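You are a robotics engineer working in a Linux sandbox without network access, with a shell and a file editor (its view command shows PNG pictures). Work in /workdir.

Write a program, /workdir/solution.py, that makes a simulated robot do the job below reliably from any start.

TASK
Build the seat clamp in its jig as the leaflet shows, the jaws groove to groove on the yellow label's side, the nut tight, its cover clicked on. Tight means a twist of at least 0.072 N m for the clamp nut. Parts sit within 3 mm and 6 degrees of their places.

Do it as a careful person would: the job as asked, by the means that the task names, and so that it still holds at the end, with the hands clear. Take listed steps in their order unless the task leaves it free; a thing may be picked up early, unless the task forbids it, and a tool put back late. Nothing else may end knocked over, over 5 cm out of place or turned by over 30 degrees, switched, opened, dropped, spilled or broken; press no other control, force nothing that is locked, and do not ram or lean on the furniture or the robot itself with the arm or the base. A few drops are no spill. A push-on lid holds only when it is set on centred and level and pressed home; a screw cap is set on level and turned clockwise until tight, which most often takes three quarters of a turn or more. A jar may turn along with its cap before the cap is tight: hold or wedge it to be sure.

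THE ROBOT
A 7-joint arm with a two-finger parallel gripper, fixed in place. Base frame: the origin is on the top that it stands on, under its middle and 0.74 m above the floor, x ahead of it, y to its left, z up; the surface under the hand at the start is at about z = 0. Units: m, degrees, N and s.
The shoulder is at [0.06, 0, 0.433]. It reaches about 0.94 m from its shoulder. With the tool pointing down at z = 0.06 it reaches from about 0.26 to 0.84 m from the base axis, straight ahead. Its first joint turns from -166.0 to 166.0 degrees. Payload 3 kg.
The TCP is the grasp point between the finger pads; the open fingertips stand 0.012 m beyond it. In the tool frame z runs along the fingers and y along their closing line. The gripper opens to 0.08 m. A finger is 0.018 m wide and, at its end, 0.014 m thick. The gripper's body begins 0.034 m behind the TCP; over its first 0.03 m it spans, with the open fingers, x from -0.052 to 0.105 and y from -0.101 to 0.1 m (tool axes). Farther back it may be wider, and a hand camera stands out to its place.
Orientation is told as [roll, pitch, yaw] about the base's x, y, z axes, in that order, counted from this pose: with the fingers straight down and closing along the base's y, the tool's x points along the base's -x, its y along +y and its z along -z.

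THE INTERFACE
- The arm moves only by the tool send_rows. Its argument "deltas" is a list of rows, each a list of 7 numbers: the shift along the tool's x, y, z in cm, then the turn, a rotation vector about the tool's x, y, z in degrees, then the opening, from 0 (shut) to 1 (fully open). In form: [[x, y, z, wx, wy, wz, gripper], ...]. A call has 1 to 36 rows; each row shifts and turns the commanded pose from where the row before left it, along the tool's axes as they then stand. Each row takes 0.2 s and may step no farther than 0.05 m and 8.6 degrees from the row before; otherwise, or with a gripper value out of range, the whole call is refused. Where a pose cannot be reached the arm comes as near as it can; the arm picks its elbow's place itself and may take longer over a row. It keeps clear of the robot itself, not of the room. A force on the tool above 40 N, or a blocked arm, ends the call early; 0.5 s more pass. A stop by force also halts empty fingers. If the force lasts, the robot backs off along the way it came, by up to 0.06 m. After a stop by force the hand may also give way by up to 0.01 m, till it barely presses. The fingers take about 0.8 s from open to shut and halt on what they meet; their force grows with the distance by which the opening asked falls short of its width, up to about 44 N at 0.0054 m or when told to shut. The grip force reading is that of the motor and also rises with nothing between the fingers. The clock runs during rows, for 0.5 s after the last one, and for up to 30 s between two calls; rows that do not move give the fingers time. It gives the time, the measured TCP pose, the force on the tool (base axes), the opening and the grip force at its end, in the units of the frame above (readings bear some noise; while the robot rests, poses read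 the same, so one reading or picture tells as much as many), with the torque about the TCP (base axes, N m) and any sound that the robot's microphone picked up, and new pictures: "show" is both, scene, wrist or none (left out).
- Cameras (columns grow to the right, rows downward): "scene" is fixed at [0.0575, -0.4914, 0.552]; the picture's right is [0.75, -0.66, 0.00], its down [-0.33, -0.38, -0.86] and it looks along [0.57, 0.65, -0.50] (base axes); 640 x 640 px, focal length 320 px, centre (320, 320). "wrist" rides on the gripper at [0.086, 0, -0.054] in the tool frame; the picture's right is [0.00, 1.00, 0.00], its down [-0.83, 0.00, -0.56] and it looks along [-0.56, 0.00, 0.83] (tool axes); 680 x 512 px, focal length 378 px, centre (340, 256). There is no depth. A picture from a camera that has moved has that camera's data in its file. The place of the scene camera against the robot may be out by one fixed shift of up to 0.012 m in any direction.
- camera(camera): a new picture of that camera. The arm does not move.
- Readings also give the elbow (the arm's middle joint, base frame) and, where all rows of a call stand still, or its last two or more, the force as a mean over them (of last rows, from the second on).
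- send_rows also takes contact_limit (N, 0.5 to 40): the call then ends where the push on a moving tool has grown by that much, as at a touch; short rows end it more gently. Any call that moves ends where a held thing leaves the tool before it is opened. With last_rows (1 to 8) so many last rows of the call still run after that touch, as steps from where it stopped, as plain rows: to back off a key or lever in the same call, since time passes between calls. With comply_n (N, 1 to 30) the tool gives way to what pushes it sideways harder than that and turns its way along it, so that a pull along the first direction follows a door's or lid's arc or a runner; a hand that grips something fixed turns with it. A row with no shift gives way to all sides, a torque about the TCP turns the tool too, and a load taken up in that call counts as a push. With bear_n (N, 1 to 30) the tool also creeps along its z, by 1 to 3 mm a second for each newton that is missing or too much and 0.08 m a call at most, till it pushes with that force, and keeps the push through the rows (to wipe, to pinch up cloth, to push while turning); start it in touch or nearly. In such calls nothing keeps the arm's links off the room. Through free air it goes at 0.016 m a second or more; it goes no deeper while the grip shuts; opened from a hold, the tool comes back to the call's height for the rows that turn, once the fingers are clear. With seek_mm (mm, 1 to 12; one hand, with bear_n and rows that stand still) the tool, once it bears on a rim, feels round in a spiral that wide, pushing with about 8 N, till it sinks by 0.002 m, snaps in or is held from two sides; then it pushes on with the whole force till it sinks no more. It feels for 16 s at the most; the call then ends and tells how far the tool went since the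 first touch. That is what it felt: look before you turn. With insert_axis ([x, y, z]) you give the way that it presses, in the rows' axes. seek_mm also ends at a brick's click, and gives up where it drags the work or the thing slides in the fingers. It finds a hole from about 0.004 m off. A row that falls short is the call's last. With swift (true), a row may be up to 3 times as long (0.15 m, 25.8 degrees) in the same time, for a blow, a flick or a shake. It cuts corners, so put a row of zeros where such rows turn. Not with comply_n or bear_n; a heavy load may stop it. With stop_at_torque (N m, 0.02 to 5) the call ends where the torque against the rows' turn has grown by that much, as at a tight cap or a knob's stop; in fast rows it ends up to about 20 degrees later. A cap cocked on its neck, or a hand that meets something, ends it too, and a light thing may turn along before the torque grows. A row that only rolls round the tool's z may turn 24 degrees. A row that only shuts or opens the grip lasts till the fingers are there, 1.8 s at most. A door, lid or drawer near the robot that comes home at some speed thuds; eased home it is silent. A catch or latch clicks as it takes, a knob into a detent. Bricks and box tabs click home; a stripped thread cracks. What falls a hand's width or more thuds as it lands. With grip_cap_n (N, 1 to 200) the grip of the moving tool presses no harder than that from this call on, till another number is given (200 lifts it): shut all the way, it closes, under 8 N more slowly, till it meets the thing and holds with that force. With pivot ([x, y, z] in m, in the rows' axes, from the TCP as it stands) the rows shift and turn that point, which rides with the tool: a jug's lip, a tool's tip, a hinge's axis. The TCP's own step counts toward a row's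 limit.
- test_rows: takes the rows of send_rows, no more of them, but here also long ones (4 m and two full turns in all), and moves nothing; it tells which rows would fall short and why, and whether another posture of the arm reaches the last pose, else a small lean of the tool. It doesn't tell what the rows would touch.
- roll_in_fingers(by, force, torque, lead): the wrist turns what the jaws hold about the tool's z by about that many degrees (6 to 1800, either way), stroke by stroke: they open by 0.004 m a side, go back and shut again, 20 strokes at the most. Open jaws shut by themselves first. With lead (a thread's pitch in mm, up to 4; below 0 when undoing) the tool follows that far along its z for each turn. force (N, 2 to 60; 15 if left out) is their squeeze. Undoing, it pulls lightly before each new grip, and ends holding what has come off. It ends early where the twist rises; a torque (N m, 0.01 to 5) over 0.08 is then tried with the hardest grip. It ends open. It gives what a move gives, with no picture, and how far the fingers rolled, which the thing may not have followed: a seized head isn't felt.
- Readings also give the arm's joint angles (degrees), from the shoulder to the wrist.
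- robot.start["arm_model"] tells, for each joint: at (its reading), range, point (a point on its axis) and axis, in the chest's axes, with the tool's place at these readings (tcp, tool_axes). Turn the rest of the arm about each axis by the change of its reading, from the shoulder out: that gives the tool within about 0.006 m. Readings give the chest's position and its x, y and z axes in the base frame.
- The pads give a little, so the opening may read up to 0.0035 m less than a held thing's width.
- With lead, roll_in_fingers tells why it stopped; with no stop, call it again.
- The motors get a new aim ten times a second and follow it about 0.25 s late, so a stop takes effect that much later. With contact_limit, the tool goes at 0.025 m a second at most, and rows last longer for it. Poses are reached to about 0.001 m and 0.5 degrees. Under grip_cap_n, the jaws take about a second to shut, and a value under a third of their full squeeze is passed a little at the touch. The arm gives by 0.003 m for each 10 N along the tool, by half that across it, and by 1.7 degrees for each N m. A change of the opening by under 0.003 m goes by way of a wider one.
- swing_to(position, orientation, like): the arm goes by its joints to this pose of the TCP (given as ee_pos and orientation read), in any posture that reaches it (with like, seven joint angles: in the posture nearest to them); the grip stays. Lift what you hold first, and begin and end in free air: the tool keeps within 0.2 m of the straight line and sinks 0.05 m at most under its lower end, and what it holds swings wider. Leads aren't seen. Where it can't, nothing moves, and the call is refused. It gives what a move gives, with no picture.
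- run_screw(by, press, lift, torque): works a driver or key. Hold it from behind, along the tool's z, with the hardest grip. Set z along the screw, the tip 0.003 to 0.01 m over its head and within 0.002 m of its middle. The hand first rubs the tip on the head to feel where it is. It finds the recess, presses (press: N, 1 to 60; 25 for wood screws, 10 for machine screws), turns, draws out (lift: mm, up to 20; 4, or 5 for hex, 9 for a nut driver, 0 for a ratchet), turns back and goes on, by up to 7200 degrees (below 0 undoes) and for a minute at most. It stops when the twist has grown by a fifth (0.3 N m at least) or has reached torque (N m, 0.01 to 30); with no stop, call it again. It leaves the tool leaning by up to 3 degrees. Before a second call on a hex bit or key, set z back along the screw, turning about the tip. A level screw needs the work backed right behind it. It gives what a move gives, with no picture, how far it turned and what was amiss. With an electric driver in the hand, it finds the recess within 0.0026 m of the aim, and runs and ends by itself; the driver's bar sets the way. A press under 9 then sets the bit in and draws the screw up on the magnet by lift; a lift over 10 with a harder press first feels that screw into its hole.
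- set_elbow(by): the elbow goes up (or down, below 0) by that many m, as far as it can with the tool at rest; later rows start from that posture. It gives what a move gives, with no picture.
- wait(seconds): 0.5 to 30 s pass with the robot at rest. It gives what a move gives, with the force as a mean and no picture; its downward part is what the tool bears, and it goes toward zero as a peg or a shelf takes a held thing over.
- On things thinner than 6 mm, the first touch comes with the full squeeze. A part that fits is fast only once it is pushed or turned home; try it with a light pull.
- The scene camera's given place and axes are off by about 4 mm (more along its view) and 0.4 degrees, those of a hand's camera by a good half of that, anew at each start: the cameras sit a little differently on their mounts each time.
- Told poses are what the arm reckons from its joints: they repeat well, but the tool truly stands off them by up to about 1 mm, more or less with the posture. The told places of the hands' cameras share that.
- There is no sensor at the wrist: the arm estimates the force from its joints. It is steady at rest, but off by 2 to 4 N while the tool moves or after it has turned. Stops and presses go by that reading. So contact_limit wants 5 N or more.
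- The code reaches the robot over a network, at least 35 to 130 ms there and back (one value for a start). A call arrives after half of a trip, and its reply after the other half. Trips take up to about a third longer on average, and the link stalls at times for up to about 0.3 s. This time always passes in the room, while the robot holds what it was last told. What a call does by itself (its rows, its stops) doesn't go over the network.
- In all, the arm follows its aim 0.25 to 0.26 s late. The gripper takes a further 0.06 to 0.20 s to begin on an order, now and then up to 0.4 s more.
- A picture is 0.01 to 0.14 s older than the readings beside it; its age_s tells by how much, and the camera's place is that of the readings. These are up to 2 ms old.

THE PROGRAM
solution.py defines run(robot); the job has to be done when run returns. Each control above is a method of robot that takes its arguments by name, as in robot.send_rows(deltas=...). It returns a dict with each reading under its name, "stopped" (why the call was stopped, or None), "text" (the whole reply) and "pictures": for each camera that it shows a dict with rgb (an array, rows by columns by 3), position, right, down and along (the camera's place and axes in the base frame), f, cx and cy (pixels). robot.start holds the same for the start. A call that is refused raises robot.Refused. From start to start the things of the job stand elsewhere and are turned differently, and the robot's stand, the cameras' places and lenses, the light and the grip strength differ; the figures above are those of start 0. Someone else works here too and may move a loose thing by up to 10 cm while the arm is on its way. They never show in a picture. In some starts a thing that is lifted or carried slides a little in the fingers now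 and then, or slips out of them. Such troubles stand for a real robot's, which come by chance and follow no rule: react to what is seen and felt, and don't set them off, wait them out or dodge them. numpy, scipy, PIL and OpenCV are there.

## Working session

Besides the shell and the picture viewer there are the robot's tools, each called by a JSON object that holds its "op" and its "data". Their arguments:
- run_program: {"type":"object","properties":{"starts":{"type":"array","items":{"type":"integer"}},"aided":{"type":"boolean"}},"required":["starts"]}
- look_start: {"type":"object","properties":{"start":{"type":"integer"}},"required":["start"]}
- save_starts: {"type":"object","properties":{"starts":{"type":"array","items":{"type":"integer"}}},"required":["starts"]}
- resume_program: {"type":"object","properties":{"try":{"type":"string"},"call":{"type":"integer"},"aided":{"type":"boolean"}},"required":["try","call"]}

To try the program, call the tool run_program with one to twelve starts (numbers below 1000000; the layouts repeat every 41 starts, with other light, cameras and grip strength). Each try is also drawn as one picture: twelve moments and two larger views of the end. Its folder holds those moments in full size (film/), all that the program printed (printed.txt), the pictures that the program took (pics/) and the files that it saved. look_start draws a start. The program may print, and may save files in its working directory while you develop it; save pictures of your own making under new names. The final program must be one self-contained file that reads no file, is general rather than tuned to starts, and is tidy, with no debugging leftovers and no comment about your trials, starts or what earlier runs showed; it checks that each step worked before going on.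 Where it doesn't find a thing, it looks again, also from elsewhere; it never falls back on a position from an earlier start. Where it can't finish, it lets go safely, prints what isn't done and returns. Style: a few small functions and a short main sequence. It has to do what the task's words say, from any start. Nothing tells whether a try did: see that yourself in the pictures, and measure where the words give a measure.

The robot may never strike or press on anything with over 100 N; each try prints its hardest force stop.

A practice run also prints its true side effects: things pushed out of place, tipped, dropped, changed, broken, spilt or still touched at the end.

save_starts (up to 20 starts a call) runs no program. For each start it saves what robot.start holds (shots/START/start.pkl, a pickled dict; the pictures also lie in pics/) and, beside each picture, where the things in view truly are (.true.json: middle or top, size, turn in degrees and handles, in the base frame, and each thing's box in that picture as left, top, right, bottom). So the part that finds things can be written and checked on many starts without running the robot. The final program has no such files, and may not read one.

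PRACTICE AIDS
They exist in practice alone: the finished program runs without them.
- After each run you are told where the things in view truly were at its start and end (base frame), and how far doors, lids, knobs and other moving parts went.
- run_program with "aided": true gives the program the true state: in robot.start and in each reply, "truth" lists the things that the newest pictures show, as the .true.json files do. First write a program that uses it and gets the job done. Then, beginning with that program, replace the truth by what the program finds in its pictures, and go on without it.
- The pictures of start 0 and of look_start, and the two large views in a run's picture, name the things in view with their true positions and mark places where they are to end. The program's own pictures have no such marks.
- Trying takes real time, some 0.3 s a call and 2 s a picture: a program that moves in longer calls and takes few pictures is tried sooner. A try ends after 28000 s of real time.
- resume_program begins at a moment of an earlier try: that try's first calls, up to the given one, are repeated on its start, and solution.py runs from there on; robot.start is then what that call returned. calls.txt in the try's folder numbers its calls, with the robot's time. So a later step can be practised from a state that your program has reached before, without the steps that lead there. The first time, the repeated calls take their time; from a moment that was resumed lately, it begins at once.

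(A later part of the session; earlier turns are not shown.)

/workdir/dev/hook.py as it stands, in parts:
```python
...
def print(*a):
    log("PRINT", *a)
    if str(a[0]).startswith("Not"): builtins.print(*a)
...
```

View /workdir/dev/endsheet.png

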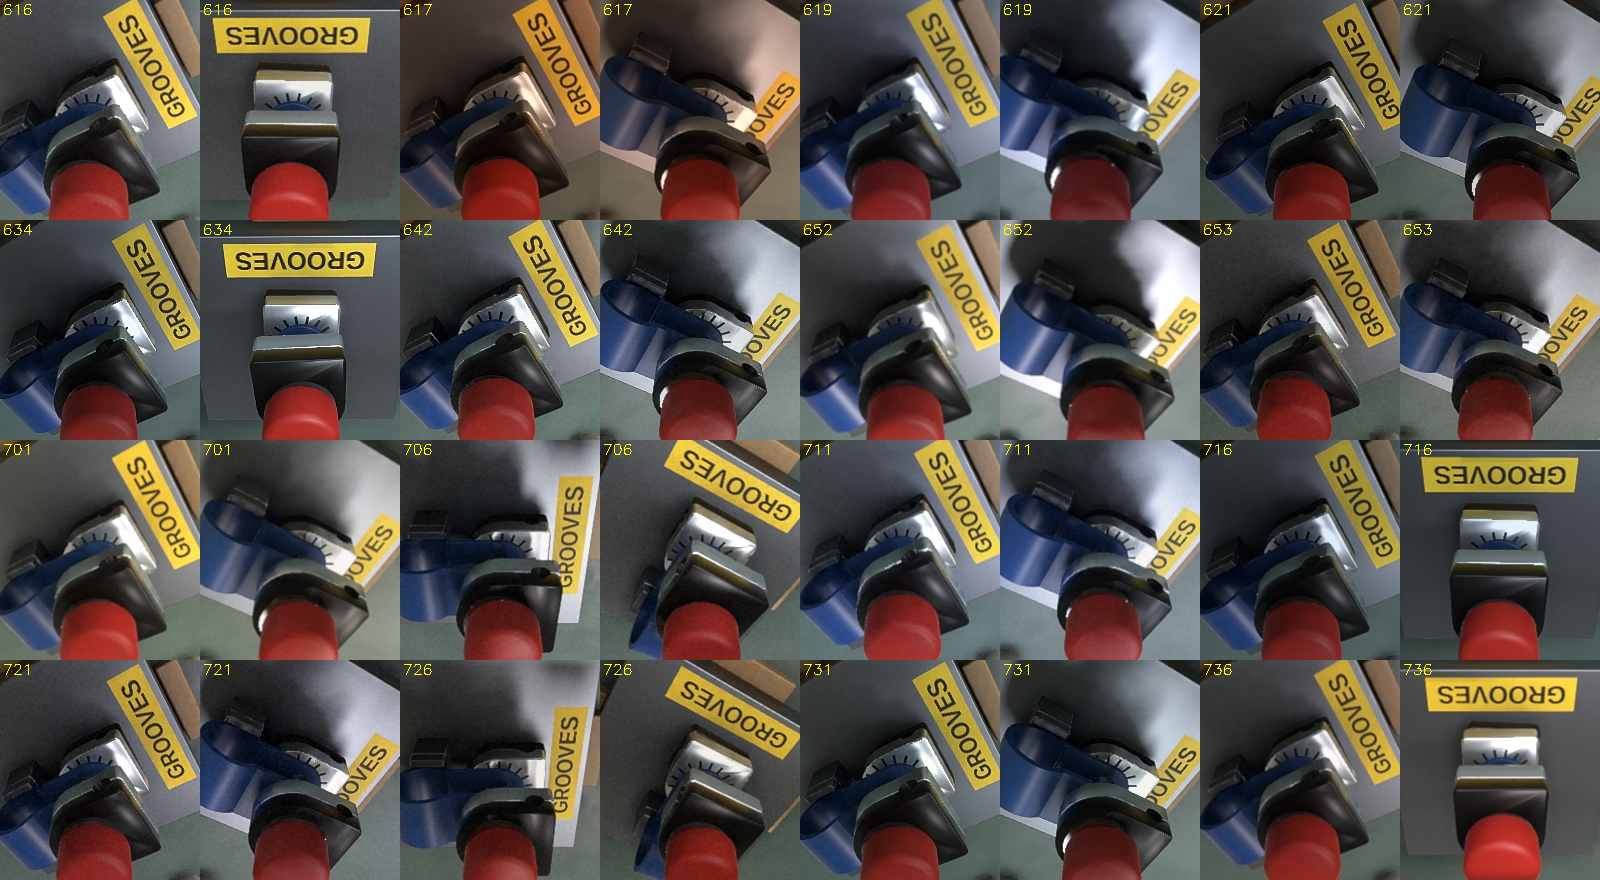

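```bash
cd /workdir && sed -n 335,480p runs/040_start716/calls.txt | tr '\n' ';' | cut -c1-4000; ls runs/040_start716/pics/*wrist.png | tail -30
```

```text
335 497.0 s send_rows;336 497.1 s test_rows;337 499.6 s send_rows;338 500.4 s send_rows;339 502.1 s send_rows;340 505.9 s send_rows;341 506.9 s send_rows;342 507.6 s send_rows;343 508.4 s send_rows;344 510.2 s send_rows;345 561.0 s roll_in_fingers;346 561.9 s send_rows;347 566.1 s send_rows;348 567.4 s send_rows;349 567.5 s test_rows;350 568.5 s send_rows;351 569.3 s send_rows;352 569.4 s test_rows;353 571.9 s send_rows;354 572.7 s send_rows;355 574.3 s send_rows;356 578.3 s send_rows;357 579.5 s send_rows;358 580.2 s send_rows;359 581.0 s send_rows;360 582.8 s send_rows;361 634.0 s roll_in_fingers;362 634.9 s send_rows;363 639.1 s send_rows;364 640.4 s send_rows;365 640.5 s test_rows;366 641.4 s send_rows;367 642.2 s send_rows;368 642.3 s test_rows;369 644.9 s send_rows;370 645.7 s send_rows;371 647.4 s send_rows;372 651.4 s send_rows;373 652.5 s send_rows;374 653.3 s send_rows;375 654.1 s send_rows;376 655.9 s send_rows;377 683.0 s roll_in_fingers;378 684.0 s send_rows;379 688.0 s send_rows;380 689.3 s send_rows;381 689.4 s test_rows;382 690.4 s send_rows;383 691.1 s send_rows;384 691.2 s test_rows;385 693.8 s send_rows;386 694.6 s send_rows;387 696.4 s send_rows;388 700.0 s send_rows;389 701.1 s send_rows;390 701.9 s send_rows;391 702.7 s send_rows;392 704.5 s send_rows;393 716.5 s roll_in_fingers;394 717.4 s send_rows;395 719.2 s send_rows;396 720.5 s send_rows;397 720.6 s test_rows;398 721.6 s send_rows;399 722.4 s send_rows;400 722.5 s test_rows;401 725.0 s send_rows;402 725.8 s send_rows;403 728.5 s send_rows;404 728.7 s test_rows;405 731.5 s send_rows;406 732.3 s send_rows;407 732.4 s test_rows;408 735.4 s send_rows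;409 736.1 s send_rows;410 742.9 s test_rows;411 744.0 s send_rows;412 748.0 s send_rows;413 748.8 s send_rows;414 749.7 s send_rows;415 750.5 s send_rows;416 751.2 s send_rows;417 754.0 s send_rows;418 755.0 s send_rows;419 756.1 s send_rows;420 763.9 s send_rows;421 766.5 s send_rows;422 767.5 s send_rows;423 769.9 s send_rows;424 771.1 s swing_to;425 772.4 s send_rows;426 772.4 s test_rows;427 773.8 s send_rows;428 774.6 s send_rows;429 774.7 s test_rows;430 777.2 s send_rows;431 778.0 s send_rows;432 783.6 s test_rows;433 784.8 s send_rows;434 789.0 s send_rows;435 789.7 s send_rows;436 790.6 s send_rows;437 793.2 s send_rows;438 794.4 s send_rows;439 795.5 s send_rows;440 800.5 s send_rows;441 803.1 s send_rows;442 804.1 s send_rows;443 809.2 s send_rows;444 810.6 s send_rows;445 810.6 s test_rows;446 812.6 s send_rows;447 813.4 s send_rows;448 813.5 s test_rows;449 816.1 s send_rows;450 816.8 s send_rows;451 823.5 s test_rows;452 824.7 s send_rows;453 831.2 s send_rows;454 832.0 s send_rows;455 832.9 s send_rows;456 833.7 s send_rows;457 834.5 s send_rows;458 837.0 s send_rows;459 838.2 s send_rows;460 839.4 s send_rows;461 845.8 s send_rows;462 846.5 s send_rows;463 848.3 s send_rows;464 849.0 s send_rows;465 850.2 s send_rows;466 851.0 s send_rows;467 851.8 s send_rows;468 853.9 s send_rows;469 854.7 s send_rows;470 855.6 s send_rows;471 859.0 s send_rows;472 860.3 s send_rows;473 860.4 s test_rows;474 861.4 s send_rows;475 862.1 s send_rows;476 862.2 s test_rows;477 864.8 s send_rows;478 865.6 s send_rows;479 867.9 s send_rows;
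runs/040_start716/pics/341_wrist.png
runs/040_start716/pics/344_wrist.png
runs/040_start716/pics/349_wrist.png
runs/040_start716/pics/353_wrist.png
runs/040_start716/pics/357_wrist.png
runs/040_start716/pics/364_wrist.png
runs/040_start716/pics/366_wrist.png
runs/040_start716/pics/377_wrist.png
runs/040_start716/pics/380_wrist.png
runs/040_start716/pics/394_wrist.png
runs/040_start716/pics/397_wrist.png
runs/040_start716/pics/411_wrist.png
runs/040_start716/pics/414_wrist.png
runs/040_start716/pics/428_wrist.png
runs/040_start716/pics/431_wrist.png
runs/040_start716/pics/445_wrist.png
runs/040_start716/pics/448_wrist.png
runs/040_start716/pics/452_wrist.png
runs/040_start716/pics/455_wrist.png
runs/040_start716/pics/459_wrist.png
runs/040_start716/pics/475_wrist.png
runs/040_start716/pics/478_wrist.png
runs/040_start716/pics/482_wrist.png
runs/040_start716/pics/495_wrist.png
runs/040_start716/pics/498_wrist.png
runs/040_start716/pics/502_wrist.png
runs/040_start716/pics/510_wrist.png
runs/040_start716/pics/512_wrist.png
runs/040_start716/pics/524_wrist.png
runs/040_start716/pics/527_wrist.png
```

```bash
cd /workdir && cmp solution.py dev/solution_039.py && cat > solution.py <<'EOF'
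def run(robot):
    print(robot.start.get("text"))
EOF
```

```text
(no output)
```

{"op": "resume_program", "data": {"try": "040_start716", "call": 393, "aided": true}}

```text
start 716: the program ran to its end; ended at 717 s after 0 calls; force stops 0; side effects: none; picture: runs/041_start716/film.png
truly, at the start (base frame, m): square bolt middle [0.718, 0.201, 0.049], turned -135.0 degrees; washer middle [0.576, 0.3, 0.025], turned -135.0 degrees; black jaw middle [0.624, 0.351, 0.028], turned -135.0 degrees; silver jaw middle [0.681, 0.295, 0.028], turned 45.0 degrees; post band middle [0.565, 0.046, 0.024], turned -41.0 degrees; silver jaw middle [0.412, 0.026, 0.028], turned -135.0 degrees; black jaw middle [0.356, 0.083, 0.028], turned 45.0 degrees; washer middle [0.407, 0.131, 0.025], turned -135.0 degrees; clamp nut middle [0.463, 0.074, 0.028], turned -135.0 degrees; nut cover middle [0.266, -0.015, 0.007], turned 72.0 degrees; clamp jig middle [0.548, 0.159, 0.033], turned -135.0 degrees; clamp work board middle [0.569, 0.138, 0.015], turned -135.0 degrees
truly, at the end (base frame, m): square bolt middle [0.541, 0.166, 0.061], turned -140.0 degrees; black jaw middle [0.54, 0.168, 0.04], turned -138.0 degrees; silver jaw middle [0.539, 0.168, 0.047], turned 41.0 degrees; post band middle [0.552, 0.155, 0.061], turned -137.0 degrees; silver jaw middle [0.54, 0.167, 0.075], turned -138.0 degrees; black jaw middle [0.54, 0.167, 0.083], turned 42.0 degrees; washer middle [0.541, 0.165, 0.087], turned 132.0 degrees; clamp nut middle [0.541, 0.166, 0.092], turned 144.0 degrees; nut cover middle [0.266, -0.015, 0.007], turned 72.0 degrees; clamp jig middle [0.548, 0.159, 0.033], turned -135.0 degrees; clamp work board middle [0.569, 0.138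, 0.015], turned -135.0 degrees; clamp leaflet middle [0.727, -0.079, 0.133], turned -135.0 degrees
t: 716.5
ee_pos: [0.5412, 0.1668, 0.1036]
orientation: [-0.2, -0.2, 50.0]
force: [-0.1, 0.1, -0.8]
mean force: [-0.12, 0.13, -0.86]
wrist_torque: [-0.09, -0.04, -0.02]
width: 0.0217
grip_force: 0.0
joint angles: [17.7, 31.9, 1.1, 132.4, -2.3, 15.4, -29.2]
elbow: [0.2848, 0.0741, 0.6582]
chest position: [0.0, 0.0001, 0.4329]
chest axes: [[1.0, 0.0, 0.0], [0.0, 1.0, 0.0], [0.0, 0.0, 1.0]]
fingers rolled: 3.0
strokes: 2
stopped: the twist at the wrist rose to the torque asked for
```

{"op": "resume_program", "data": {"try": "040_start716", "call": 377, "aided": true}}

```text
start 716: the program ran to its end; ended at 683 s after 0 calls; force stops 0; side effects: none; picture: runs/042_start716/film.png
truly, at the start (base frame, m): square bolt middle [0.718, 0.201, 0.049], turned -135.0 degrees; washer middle [0.576, 0.3, 0.025], turned -135.0 degrees; black jaw middle [0.624, 0.351, 0.028], turned -135.0 degrees; silver jaw middle [0.681, 0.295, 0.028], turned 45.0 degrees; post band middle [0.565, 0.046, 0.024], turned -41.0 degrees; silver jaw middle [0.412, 0.026, 0.028], turned -135.0 degrees; black jaw middle [0.356, 0.083, 0.028], turned 45.0 degrees; washer middle [0.407, 0.131, 0.025], turned -135.0 degrees; clamp nut middle [0.463, 0.074, 0.028], turned -135.0 degrees; nut cover middle [0.266, -0.015, 0.007], turned 72.0 degrees; clamp jig middle [0.548, 0.159, 0.033], turned -135.0 degrees; clamp work board middle [0.569, 0.138, 0.015], turned -135.0 degrees
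truly, at the end (base frame, m): square bolt middle [0.541, 0.166, 0.061], turned -139.0 degrees; black jaw middle [0.54, 0.168, 0.04], turned -137.0 degrees; silver jaw middle [0.539, 0.168, 0.047], turned 42.0 degrees; post band middle [0.552, 0.155, 0.061], turned -136.0 degrees; silver jaw middle [0.54, 0.167, 0.075], turned -137.0 degrees; black jaw middle [0.54, 0.167, 0.083], turned 43.0 degrees; washer middle [0.541, 0.165, 0.087], turned 133.0 degrees; clamp nut middle [0.541, 0.166, 0.092], turned 149.0 degrees; nut cover middle [0.266, -0.015, 0.007], turned 72.0 degrees; clamp jig middle [0.548, 0.159, 0.033], turned -135.0 degrees; clamp work board middle [0.569, 0.138, 0.015], turned -135.0 degrees; clamp leaflet middle [0.727, -0.079, 0.133], turned -135.0 degrees
t: 683.0
ee_pos: [0.5408, 0.1659, 0.1038]
orientation: [-0.3, -0.1, -95.5]
force: [-1.9, 3.2, 3.3]
mean force: [-1.89, 3.08, 3.33]
wrist_torque: [-0.42, 0.14, -0.39]
width: 0.0211
grip_force: 0.0
joint angles: [44.2, 34.8, -20.4, 130.2, 34.9, 20.5, 89.5]
elbow: [0.2548, 0.1491, 0.6482]
chest position: [0.0, 0.0001, 0.4329]
chest axes: [[1.0, 0.0, 0.0], [0.0, 1.0, 0.0], [0.0, 0.0, 1.0]]
fingers rolled: 340.0
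strokes: 4
stopped: it turns too hard, or the strokes slip, at about 0.12 N m
```

```bash
cd /workdir && cp dev/solution_039.py solution.py && md5sum solution.py && cmp solution.py runs/040_start701/solution.py && python3 -m py_compile solution.py && grep -n -E "truth|open\(|pickle|imwrite|sleep" solution.py
```

```text
ff3e77d1111e75716c7d76b7a9aa9003  solution.py
```

{"op": "run_program", "data": {"starts": [820,823,827,832,837,842,846,852]}}

```text
start 820: the program ran to its end; ended at 755 s after 409 calls; force stops 0; side effects: none; picture: runs/043_start820/film.png
truly, at the start (base frame, m): square bolt middle [0.682, 0.307, 0.049], turned -135.0 degrees; washer middle [0.541, 0.406, 0.025], turned -135.0 degrees; black jaw middle [0.589, 0.457, 0.028], turned -135.0 degrees; silver jaw middle [0.646, 0.401, 0.028], turned 45.0 degrees; post band middle [0.581, 0.161, 0.024], turned -133.0 degrees; silver jaw middle [0.377, 0.132, 0.028], turned -135.0 degrees; black jaw middle [0.32, 0.189, 0.028], turned 45.0 degrees; washer middle [0.371, 0.237, 0.025], turned -135.0 degrees; clamp nut middle [0.428, 0.18, 0.028], turned -135.0 degrees; nut cover middle [0.277, 0.227, 0.007], turned 36.0 degrees; clamp jig middle [0.513, 0.265, 0.033], turned -135.0 degrees; clamp work board middle [0.534, 0.244, 0.015], turned -135.0 degrees
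truly, at the end (base frame, m): black jaw middle [0.504, 0.274, 0.04], turned -135.0 degrees; silver jaw middle [0.505, 0.273, 0.047], turned 43.0 degrees; post band middle [0.517, 0.261, 0.061], turned -133.0 degrees; silver jaw middle [0.504, 0.274, 0.075], turned -134.0 degrees; black jaw middle [0.505, 0.273, 0.083], turned 46.0 degrees; nut cover middle [0.506, 0.272, 0.097], turned -133.0 degrees; clamp jig middle [0.513, 0.265, 0.033], turned -135.0 degrees; clamp work board middle [0.534, 0.244, 0.015], turned -135.0 degrees; clamp leaflet middle [0.756, 0.076, 0.133], turned -134.0 degrees

start 823: the program ran to its end; ended at 781 s after 425 calls; force stops 0; side effects: none; picture: runs/043_start823/film.png
truly, at the start (base frame, m): square bolt middle [0.315, 0.65, 0.049], turned -90.0 degrees; washer middle [0.145, 0.62, 0.025], turned -90.0 degrees; black jaw middle [0.143, 0.69, 0.028], turned -90.0 degrees; silver jaw middle [0.223, 0.69, 0.028], turned 90.0 degrees; post band middle [0.082, 0.39, 0.012], turned 127.0 degrees; silver jaw middle [0.223, 0.31, 0.028], turned -90.0 degrees; black jaw middle [0.143, 0.31, 0.028], turned 90.0 degrees; washer middle [0.145, 0.38, 0.025], turned -90.0 degrees; clamp nut middle [0.225, 0.38, 0.028], turned -90.0 degrees; nut cover middle [0.393, 0.461, 0.019], turned 137.0 degrees; clamp jig middle [0.225, 0.5, 0.033], turned -90.0 degrees; clamp work board middle [0.255, 0.5, 0.015], turned -90.0 degrees
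truly, at the end (base frame, m): post band middle [0.231, 0.5, 0.061], turned -88.0 degrees; black jaw middle [0.213, 0.5, 0.083], turned 89.0 degrees; nut cover middle [0.215, 0.5, 0.097], turned 156.0 degrees; clamp jig middle [0.225, 0.5, 0.033], turned -90.0 degrees; clamp work board middle [0.255, 0.5, 0.015], turned -90.0 degrees; clamp leaflet middle [0.523, 0.499, 0.133], turned -90.0 degrees

start 827: the program ran to its end; ended at 836 s after 444 calls; force stops 0; side effects: none; picture: runs/043_start827/film.png
truly, at the start (base frame, m): square bolt middle [0.647, 0.343, 0.049], turned -135.0 degrees; washer middle [0.506, 0.442, 0.025], turned -135.0 degrees; black jaw middle [0.554, 0.493, 0.028], turned -135.0 degrees; silver jaw middle [0.61, 0.436, 0.028], turned 45.0 degrees; post band middle [0.605, 0.509, 0.024], turned 59.0 degrees; silver jaw middle [0.342, 0.168, 0.028], turned -135.0 degrees; black jaw middle [0.285, 0.224, 0.028], turned 45.0 degrees; washer middle [0.336, 0.272, 0.025], turned -135.0 degrees; clamp nut middle [0.392, 0.216, 0.028], turned -135.0 degrees; nut cover middle [0.391, 0.442, 0.007], turned 89.0 degrees
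truly, at the end (base frame, m): post band middle [0.482, 0.296, 0.061], turned -134.0 degrees; black jaw middle [0.469, 0.309, 0.083], turned 46.0 degrees; nut cover middle [0.47, 0.307, 0.097], turned 101.0 degrees; clamp jig middle [0.477, 0.3, 0.033], turned -135.0 degrees; clamp work board middle [0.499, 0.279, 0.015], turned -135.0 degrees; clamp leaflet middle [0.666, 0.064, 0.133], turned -136.0 degrees
upper silver jaw: stopped in row 11: the held thing left the tool; the commanded pose is now the measured one; trying again

start 832: the program ran to its end; ended at 735 s after 418 calls; force stops 0; side effects: none; picture: runs/043_start832/film.png
truly, at the start (base frame, m): square bolt middle [0.265, 0.65, 0.049], turned -90.0 degrees; washer middle [0.095, 0.62, 0.025], turned -90.0 degrees; black jaw middle [0.093, 0.69, 0.028], turned -90.0 degrees; silver jaw middle [0.173, 0.69, 0.028], turned 90.0 degrees; post band middle [0.092, 0.752, 0.024], turned -126.0 degrees; silver jaw middle [0.173, 0.31, 0.028], turned -90.0 degrees; black jaw middle [0.093, 0.31, 0.028], turned 90.0 degrees; washer middle [0.095, 0.38, 0.025], turned -90.0 degrees; clamp nut middle [0.175, 0.38, 0.028], turned -90.0 degrees; nut cover middle [0.079, 0.58, 0.019], turned 2.0 degrees; clamp jig middle [0.175, 0.5, 0.033], turned -90.0 degrees; clamp work board middle [0.205, 0.5, 0.015], turned -90.0 degrees
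truly, at the end (base frame, m): silver jaw middle [0.162, 0.5, 0.047], turned 89.0 degrees; post band middle [0.181, 0.5, 0.061], turned -89.0 degrees; silver jaw middle [0.163, 0.5, 0.075], turned -91.0 degrees; black jaw middle [0.163, 0.5, 0.083], turned 89.0 degrees; nut cover middle [0.165, 0.5, 0.097], turned -7.0 degrees; clamp jig middle [0.175, 0.5, 0.033], turned -90.0 degrees; clamp work board middle [0.205, 0.5, 0.015], turned -90.0 degrees; clamp leaflet middle [0.487, 0.53, 0.133], turned -89.0 degrees

start 837: the program ran to its end; ended at 786 s after 420 calls; force stops 0; side effects: none; picture: runs/043_start837/film.png
truly, at the start (base frame, m): square bolt middle [0.718, 0.272, 0.049], turned -135.0 degrees; washer middle [0.576, 0.371, 0.025], turned -135.0 degrees; black jaw middle [0.624, 0.422, 0.028], turned -135.0 degrees; silver jaw middle [0.681, 0.365, 0.028], turned 45.0 degrees; post band middle [0.737, 0.195, 0.024], turned 78.0 degrees; silver jaw middle [0.412, 0.097, 0.028], turned -135.0 degrees; black jaw middle [0.356, 0.153, 0.028], turned 45.0 degrees; washer middle [0.407, 0.201, 0.025], turned -135.0 degrees; clamp nut middle [0.463, 0.145, 0.028], turned -135.0 degrees; nut cover middle [0.574, 0.096, 0.019], turned 170.0 degrees; clamp jig middle [0.548, 0.23, 0.033], turned -135.0 degrees; clamp work board middle [0.569, 0.208, 0.015], turned -135.0 degrees; clamp leaflet middle [0.779, 0.026, 0.133], turned -134.0 degrees
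truly, at the end (base frame, m): silver jaw middle [0.54, 0.238, 0.047], turned 45.0 degrees; post band middle [0.552, 0.226, 0.061], turned -134.0 degrees; silver jaw middle [0.54, 0.238, 0.075], turned -136.0 degrees; black jaw middle [0.54, 0.238, 0.083], turned 44.0 degrees; nut cover middle [0.541, 0.237, 0.097], turned 176.0 degrees; clamp jig middle [0.548, 0.23, 0.033], turned -135.0 degrees; clamp work board middle [0.569, 0.208, 0.015], turned -135.0 degrees; clamp leaflet middle [0.779, 0.026, 0.133], turned -134.0 degrees

start 842: the program ran to its end; ended at 756 s after 420 calls; force stops 0; side effects: none; picture: runs/043_start842/film.png
truly, at the start (base frame, m): square bolt middle [0.647, 0.343, 0.049], turned -135.0 degrees; black jaw middle [0.554, 0.493, 0.028], turned -135.0 degrees; silver jaw middle [0.61, 0.436, 0.028], turned 45.0 degrees; post band middle [0.583, 0.172, 0.024], turned 50.0 degrees; silver jaw middle [0.342, 0.168, 0.028], turned -135.0 degrees; black jaw middle [0.285, 0.224, 0.028], turned 45.0 degrees; nut cover middle [0.561, 0.134, 0.019], turned 98.0 degrees; clamp leaflet middle [0.72, 0.104, 0.133], turned -136.0 degrees
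truly, at the end (base frame, m): post band middle [0.482, 0.297, 0.061], turned -134.0 degrees; black jaw middle [0.469, 0.309, 0.083], turned 45.0 degrees; nut cover middle [0.47, 0.307, 0.097], turned 136.0 degrees; clamp jig middle [0.477, 0.3, 0.033], turned -135.0 degrees; clamp work board middle [0.499, 0.279, 0.015], turned -135.0 degrees; clamp leaflet middle [0.72, 0.104, 0.133], turned -136.0 degrees

start 846: the program ran to its end; ended at 745 s after 421 calls; force stops 0; side effects: none; picture: runs/043_start846/film.png
truly, at the start (base frame, m): square bolt middle [0.237, -0.612, 0.049], turned 135.0 degrees; washer middle [0.336, -0.47, 0.025], turned 135.0 degrees; black jaw middle [0.387, -0.518, 0.028], turned 135.0 degrees; silver jaw middle [0.33, -0.575, 0.028], turned -45.0 degrees; post band middle [0.086, -0.478, 0.024], turned -7.0 degrees; silver jaw middle [0.062, -0.306, 0.028], turned 135.0 degrees; black jaw middle [0.118, -0.25, 0.028], turned -45.0 degrees; washer middle [0.166, -0.3, 0.025], turned 135.0 degrees; clamp nut middle [0.11, -0.357, 0.028], turned 135.0 degrees; nut cover middle [0.252, -0.162, 0.007], turned -151.0 degrees; clamp jig middle [0.195, -0.442, 0.033], turned 135.0 degrees; clamp work board middle [0.173, -0.463, 0.015], turned 135.0 degrees; clamp leaflet middle [-0.009, -0.673, 0.133], turned 134.0 degrees
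truly, at the end (base frame, m): post band middle [0.191, -0.446, 0.061], turned 136.0 degrees; black jaw middle [0.203, -0.433, 0.083], turned -45.0 degrees; nut cover middle [0.202, -0.435, 0.097], turned 145.0 degrees; clamp jig middle [0.195, -0.442, 0.033], turned 135.0 degrees; clamp work board middle [0.173, -0.463, 0.015], turned 135.0 degrees; clamp leaflet middle [-0.009, -0.673, 0.133], turned 134.0 degrees

start 852: the program ran to its end; ended at 750 s after 422 calls; force stops 0; side effects: none; picture: runs/043_start852/film.png
truly, at the start (base frame, m): square bolt middle [0.612, 0.378, 0.049], turned -135.0 degrees; washer middle [0.47, 0.477, 0.025], turned -135.0 degrees; black jaw middle [0.518, 0.528, 0.028], turned -135.0 degrees; silver jaw middle [0.575, 0.472, 0.028], turned 45.0 degrees; post band middle [0.48, 0.436, 0.024], turned -49.0 degrees; silver jaw middle [0.306, 0.203, 0.028], turned -135.0 degrees; black jaw middle [0.25, 0.26, 0.028], turned 45.0 degrees; washer middle [0.301, 0.308, 0.025], turned -135.0 degrees; clamp nut middle [0.357, 0.251, 0.028], turned -135.0 degrees; nut cover middle [0.602, 0.327, 0.019], turned 39.0 degrees; clamp jig middle [0.442, 0.336, 0.033], turned -135.0 degrees; clamp work board middle [0.463, 0.315, 0.015], turned -135.0 degrees
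truly, at the end (base frame, m): black jaw middle [0.433, 0.344, 0.04], turned -136.0 degrees; silver jaw middle [0.433, 0.344, 0.047], turned 45.0 degrees; post band middle [0.446, 0.332, 0.061], turned -134.0 degrees; silver jaw middle [0.434, 0.344, 0.075], turned -134.0 degrees; black jaw middle [0.434, 0.344, 0.083], turned 46.0 degrees; nut cover middle [0.435, 0.343, 0.097], turned 73.0 degrees; clamp jig middle [0.442, 0.336, 0.033], turned -135.0 degrees; clamp work board middle [0.463, 0.315, 0.015], turned -135.0 degrees; clamp leaflet middle [0.647, 0.121, 0.133], turned -134.0 degrees
```

```bash
cd /workdir && cat > dev/endsheet2.py <<'EOF'
import glob, cv2, numpy as np
tiles=[]
for d in sorted(glob.glob('/workdir/runs/043_*')):
    ps=sorted(glob.glob(d+'/pics/*_wrist.png'))
    row=[]
    for p in ps[-2:]:
        c=cv2.resize(cv2.imread(p)[140:380,240:440],None,fx=1.9,fy=1.9,interpolation=cv2.INTER_CUBIC)
        cv2.putText(c,d.split('start')[-1],(2,18),0,0.6,(0,255,255),1)
        row.append(c)
    tiles.append(np.hstack(row))
cv2.imwrite('/workdir/dev/endsheet2.png',np.vstack([np.hstack(tiles[i:i+2]) for i in range(0,8,2)]))
EOF
python3 dev/endsheet2.py; for d in runs/043_*; do echo "$d rolls $(grep -c roll_in $d/calls.txt) $(cat $d/printed.txt)"; done; md5sum solution.py
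```

```text
runs/043_start820 rolls 3 
runs/043_start823 rolls 3 
runs/043_start827 rolls 3 upper silver jaw: stopped in row 11: the held thing left the tool; the commanded pose is now the measured one; trying again
runs/043_start832 rolls 3 
runs/043_start837 rolls 3 
runs/043_start842 rolls 3 
runs/043_start846 rolls 3 
runs/043_start852 rolls 3 
ff3e77d1111e75716c7d76b7a9aa9003  solution.py
```

View /workdir/dev/endsheet2.png

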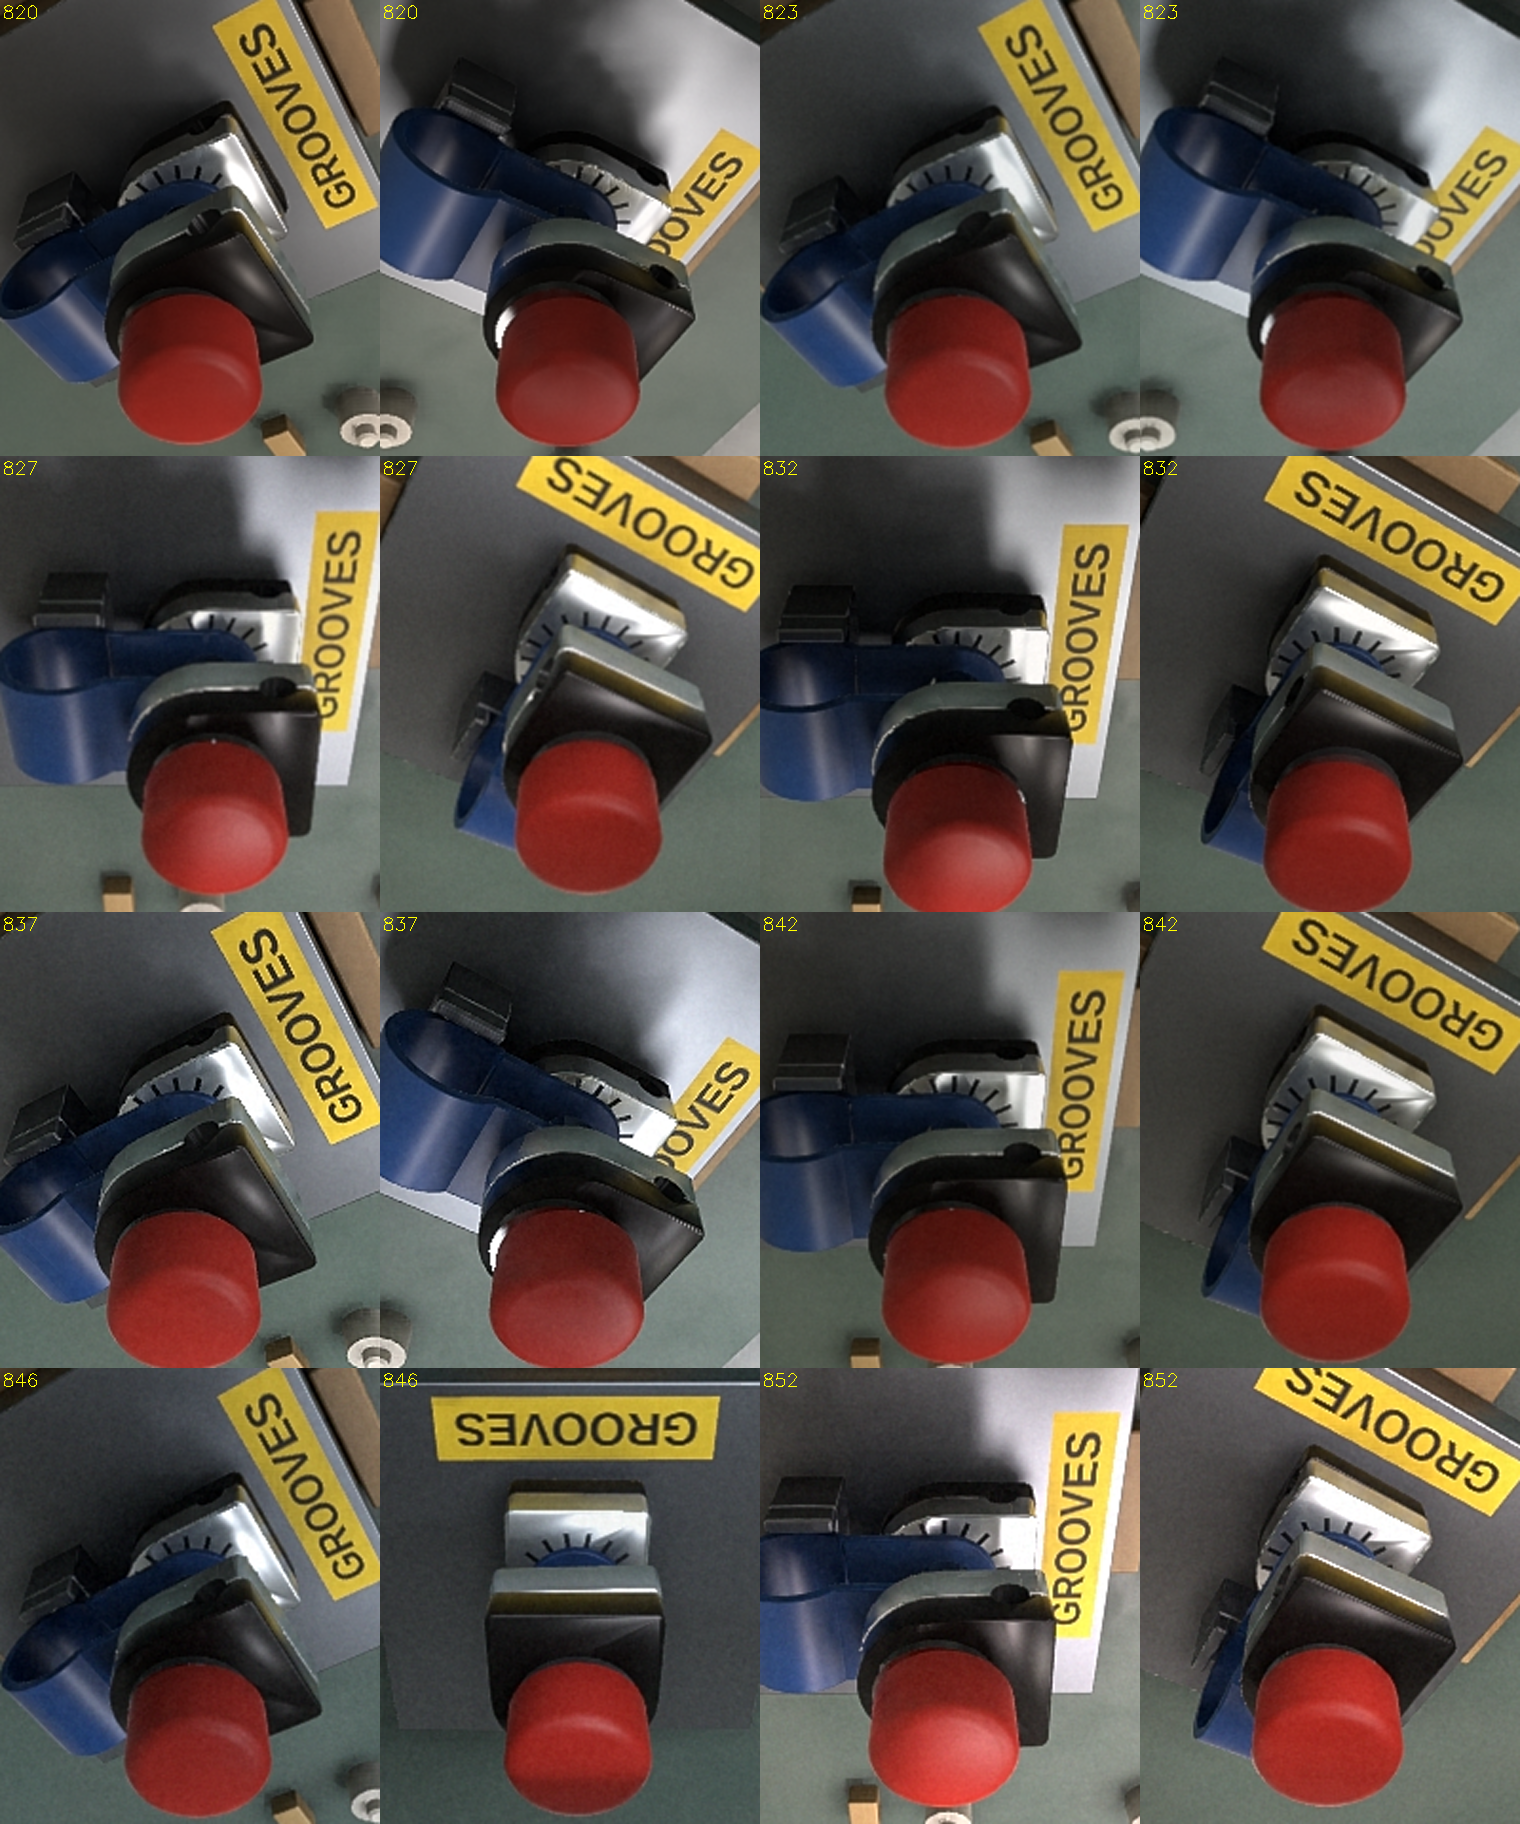

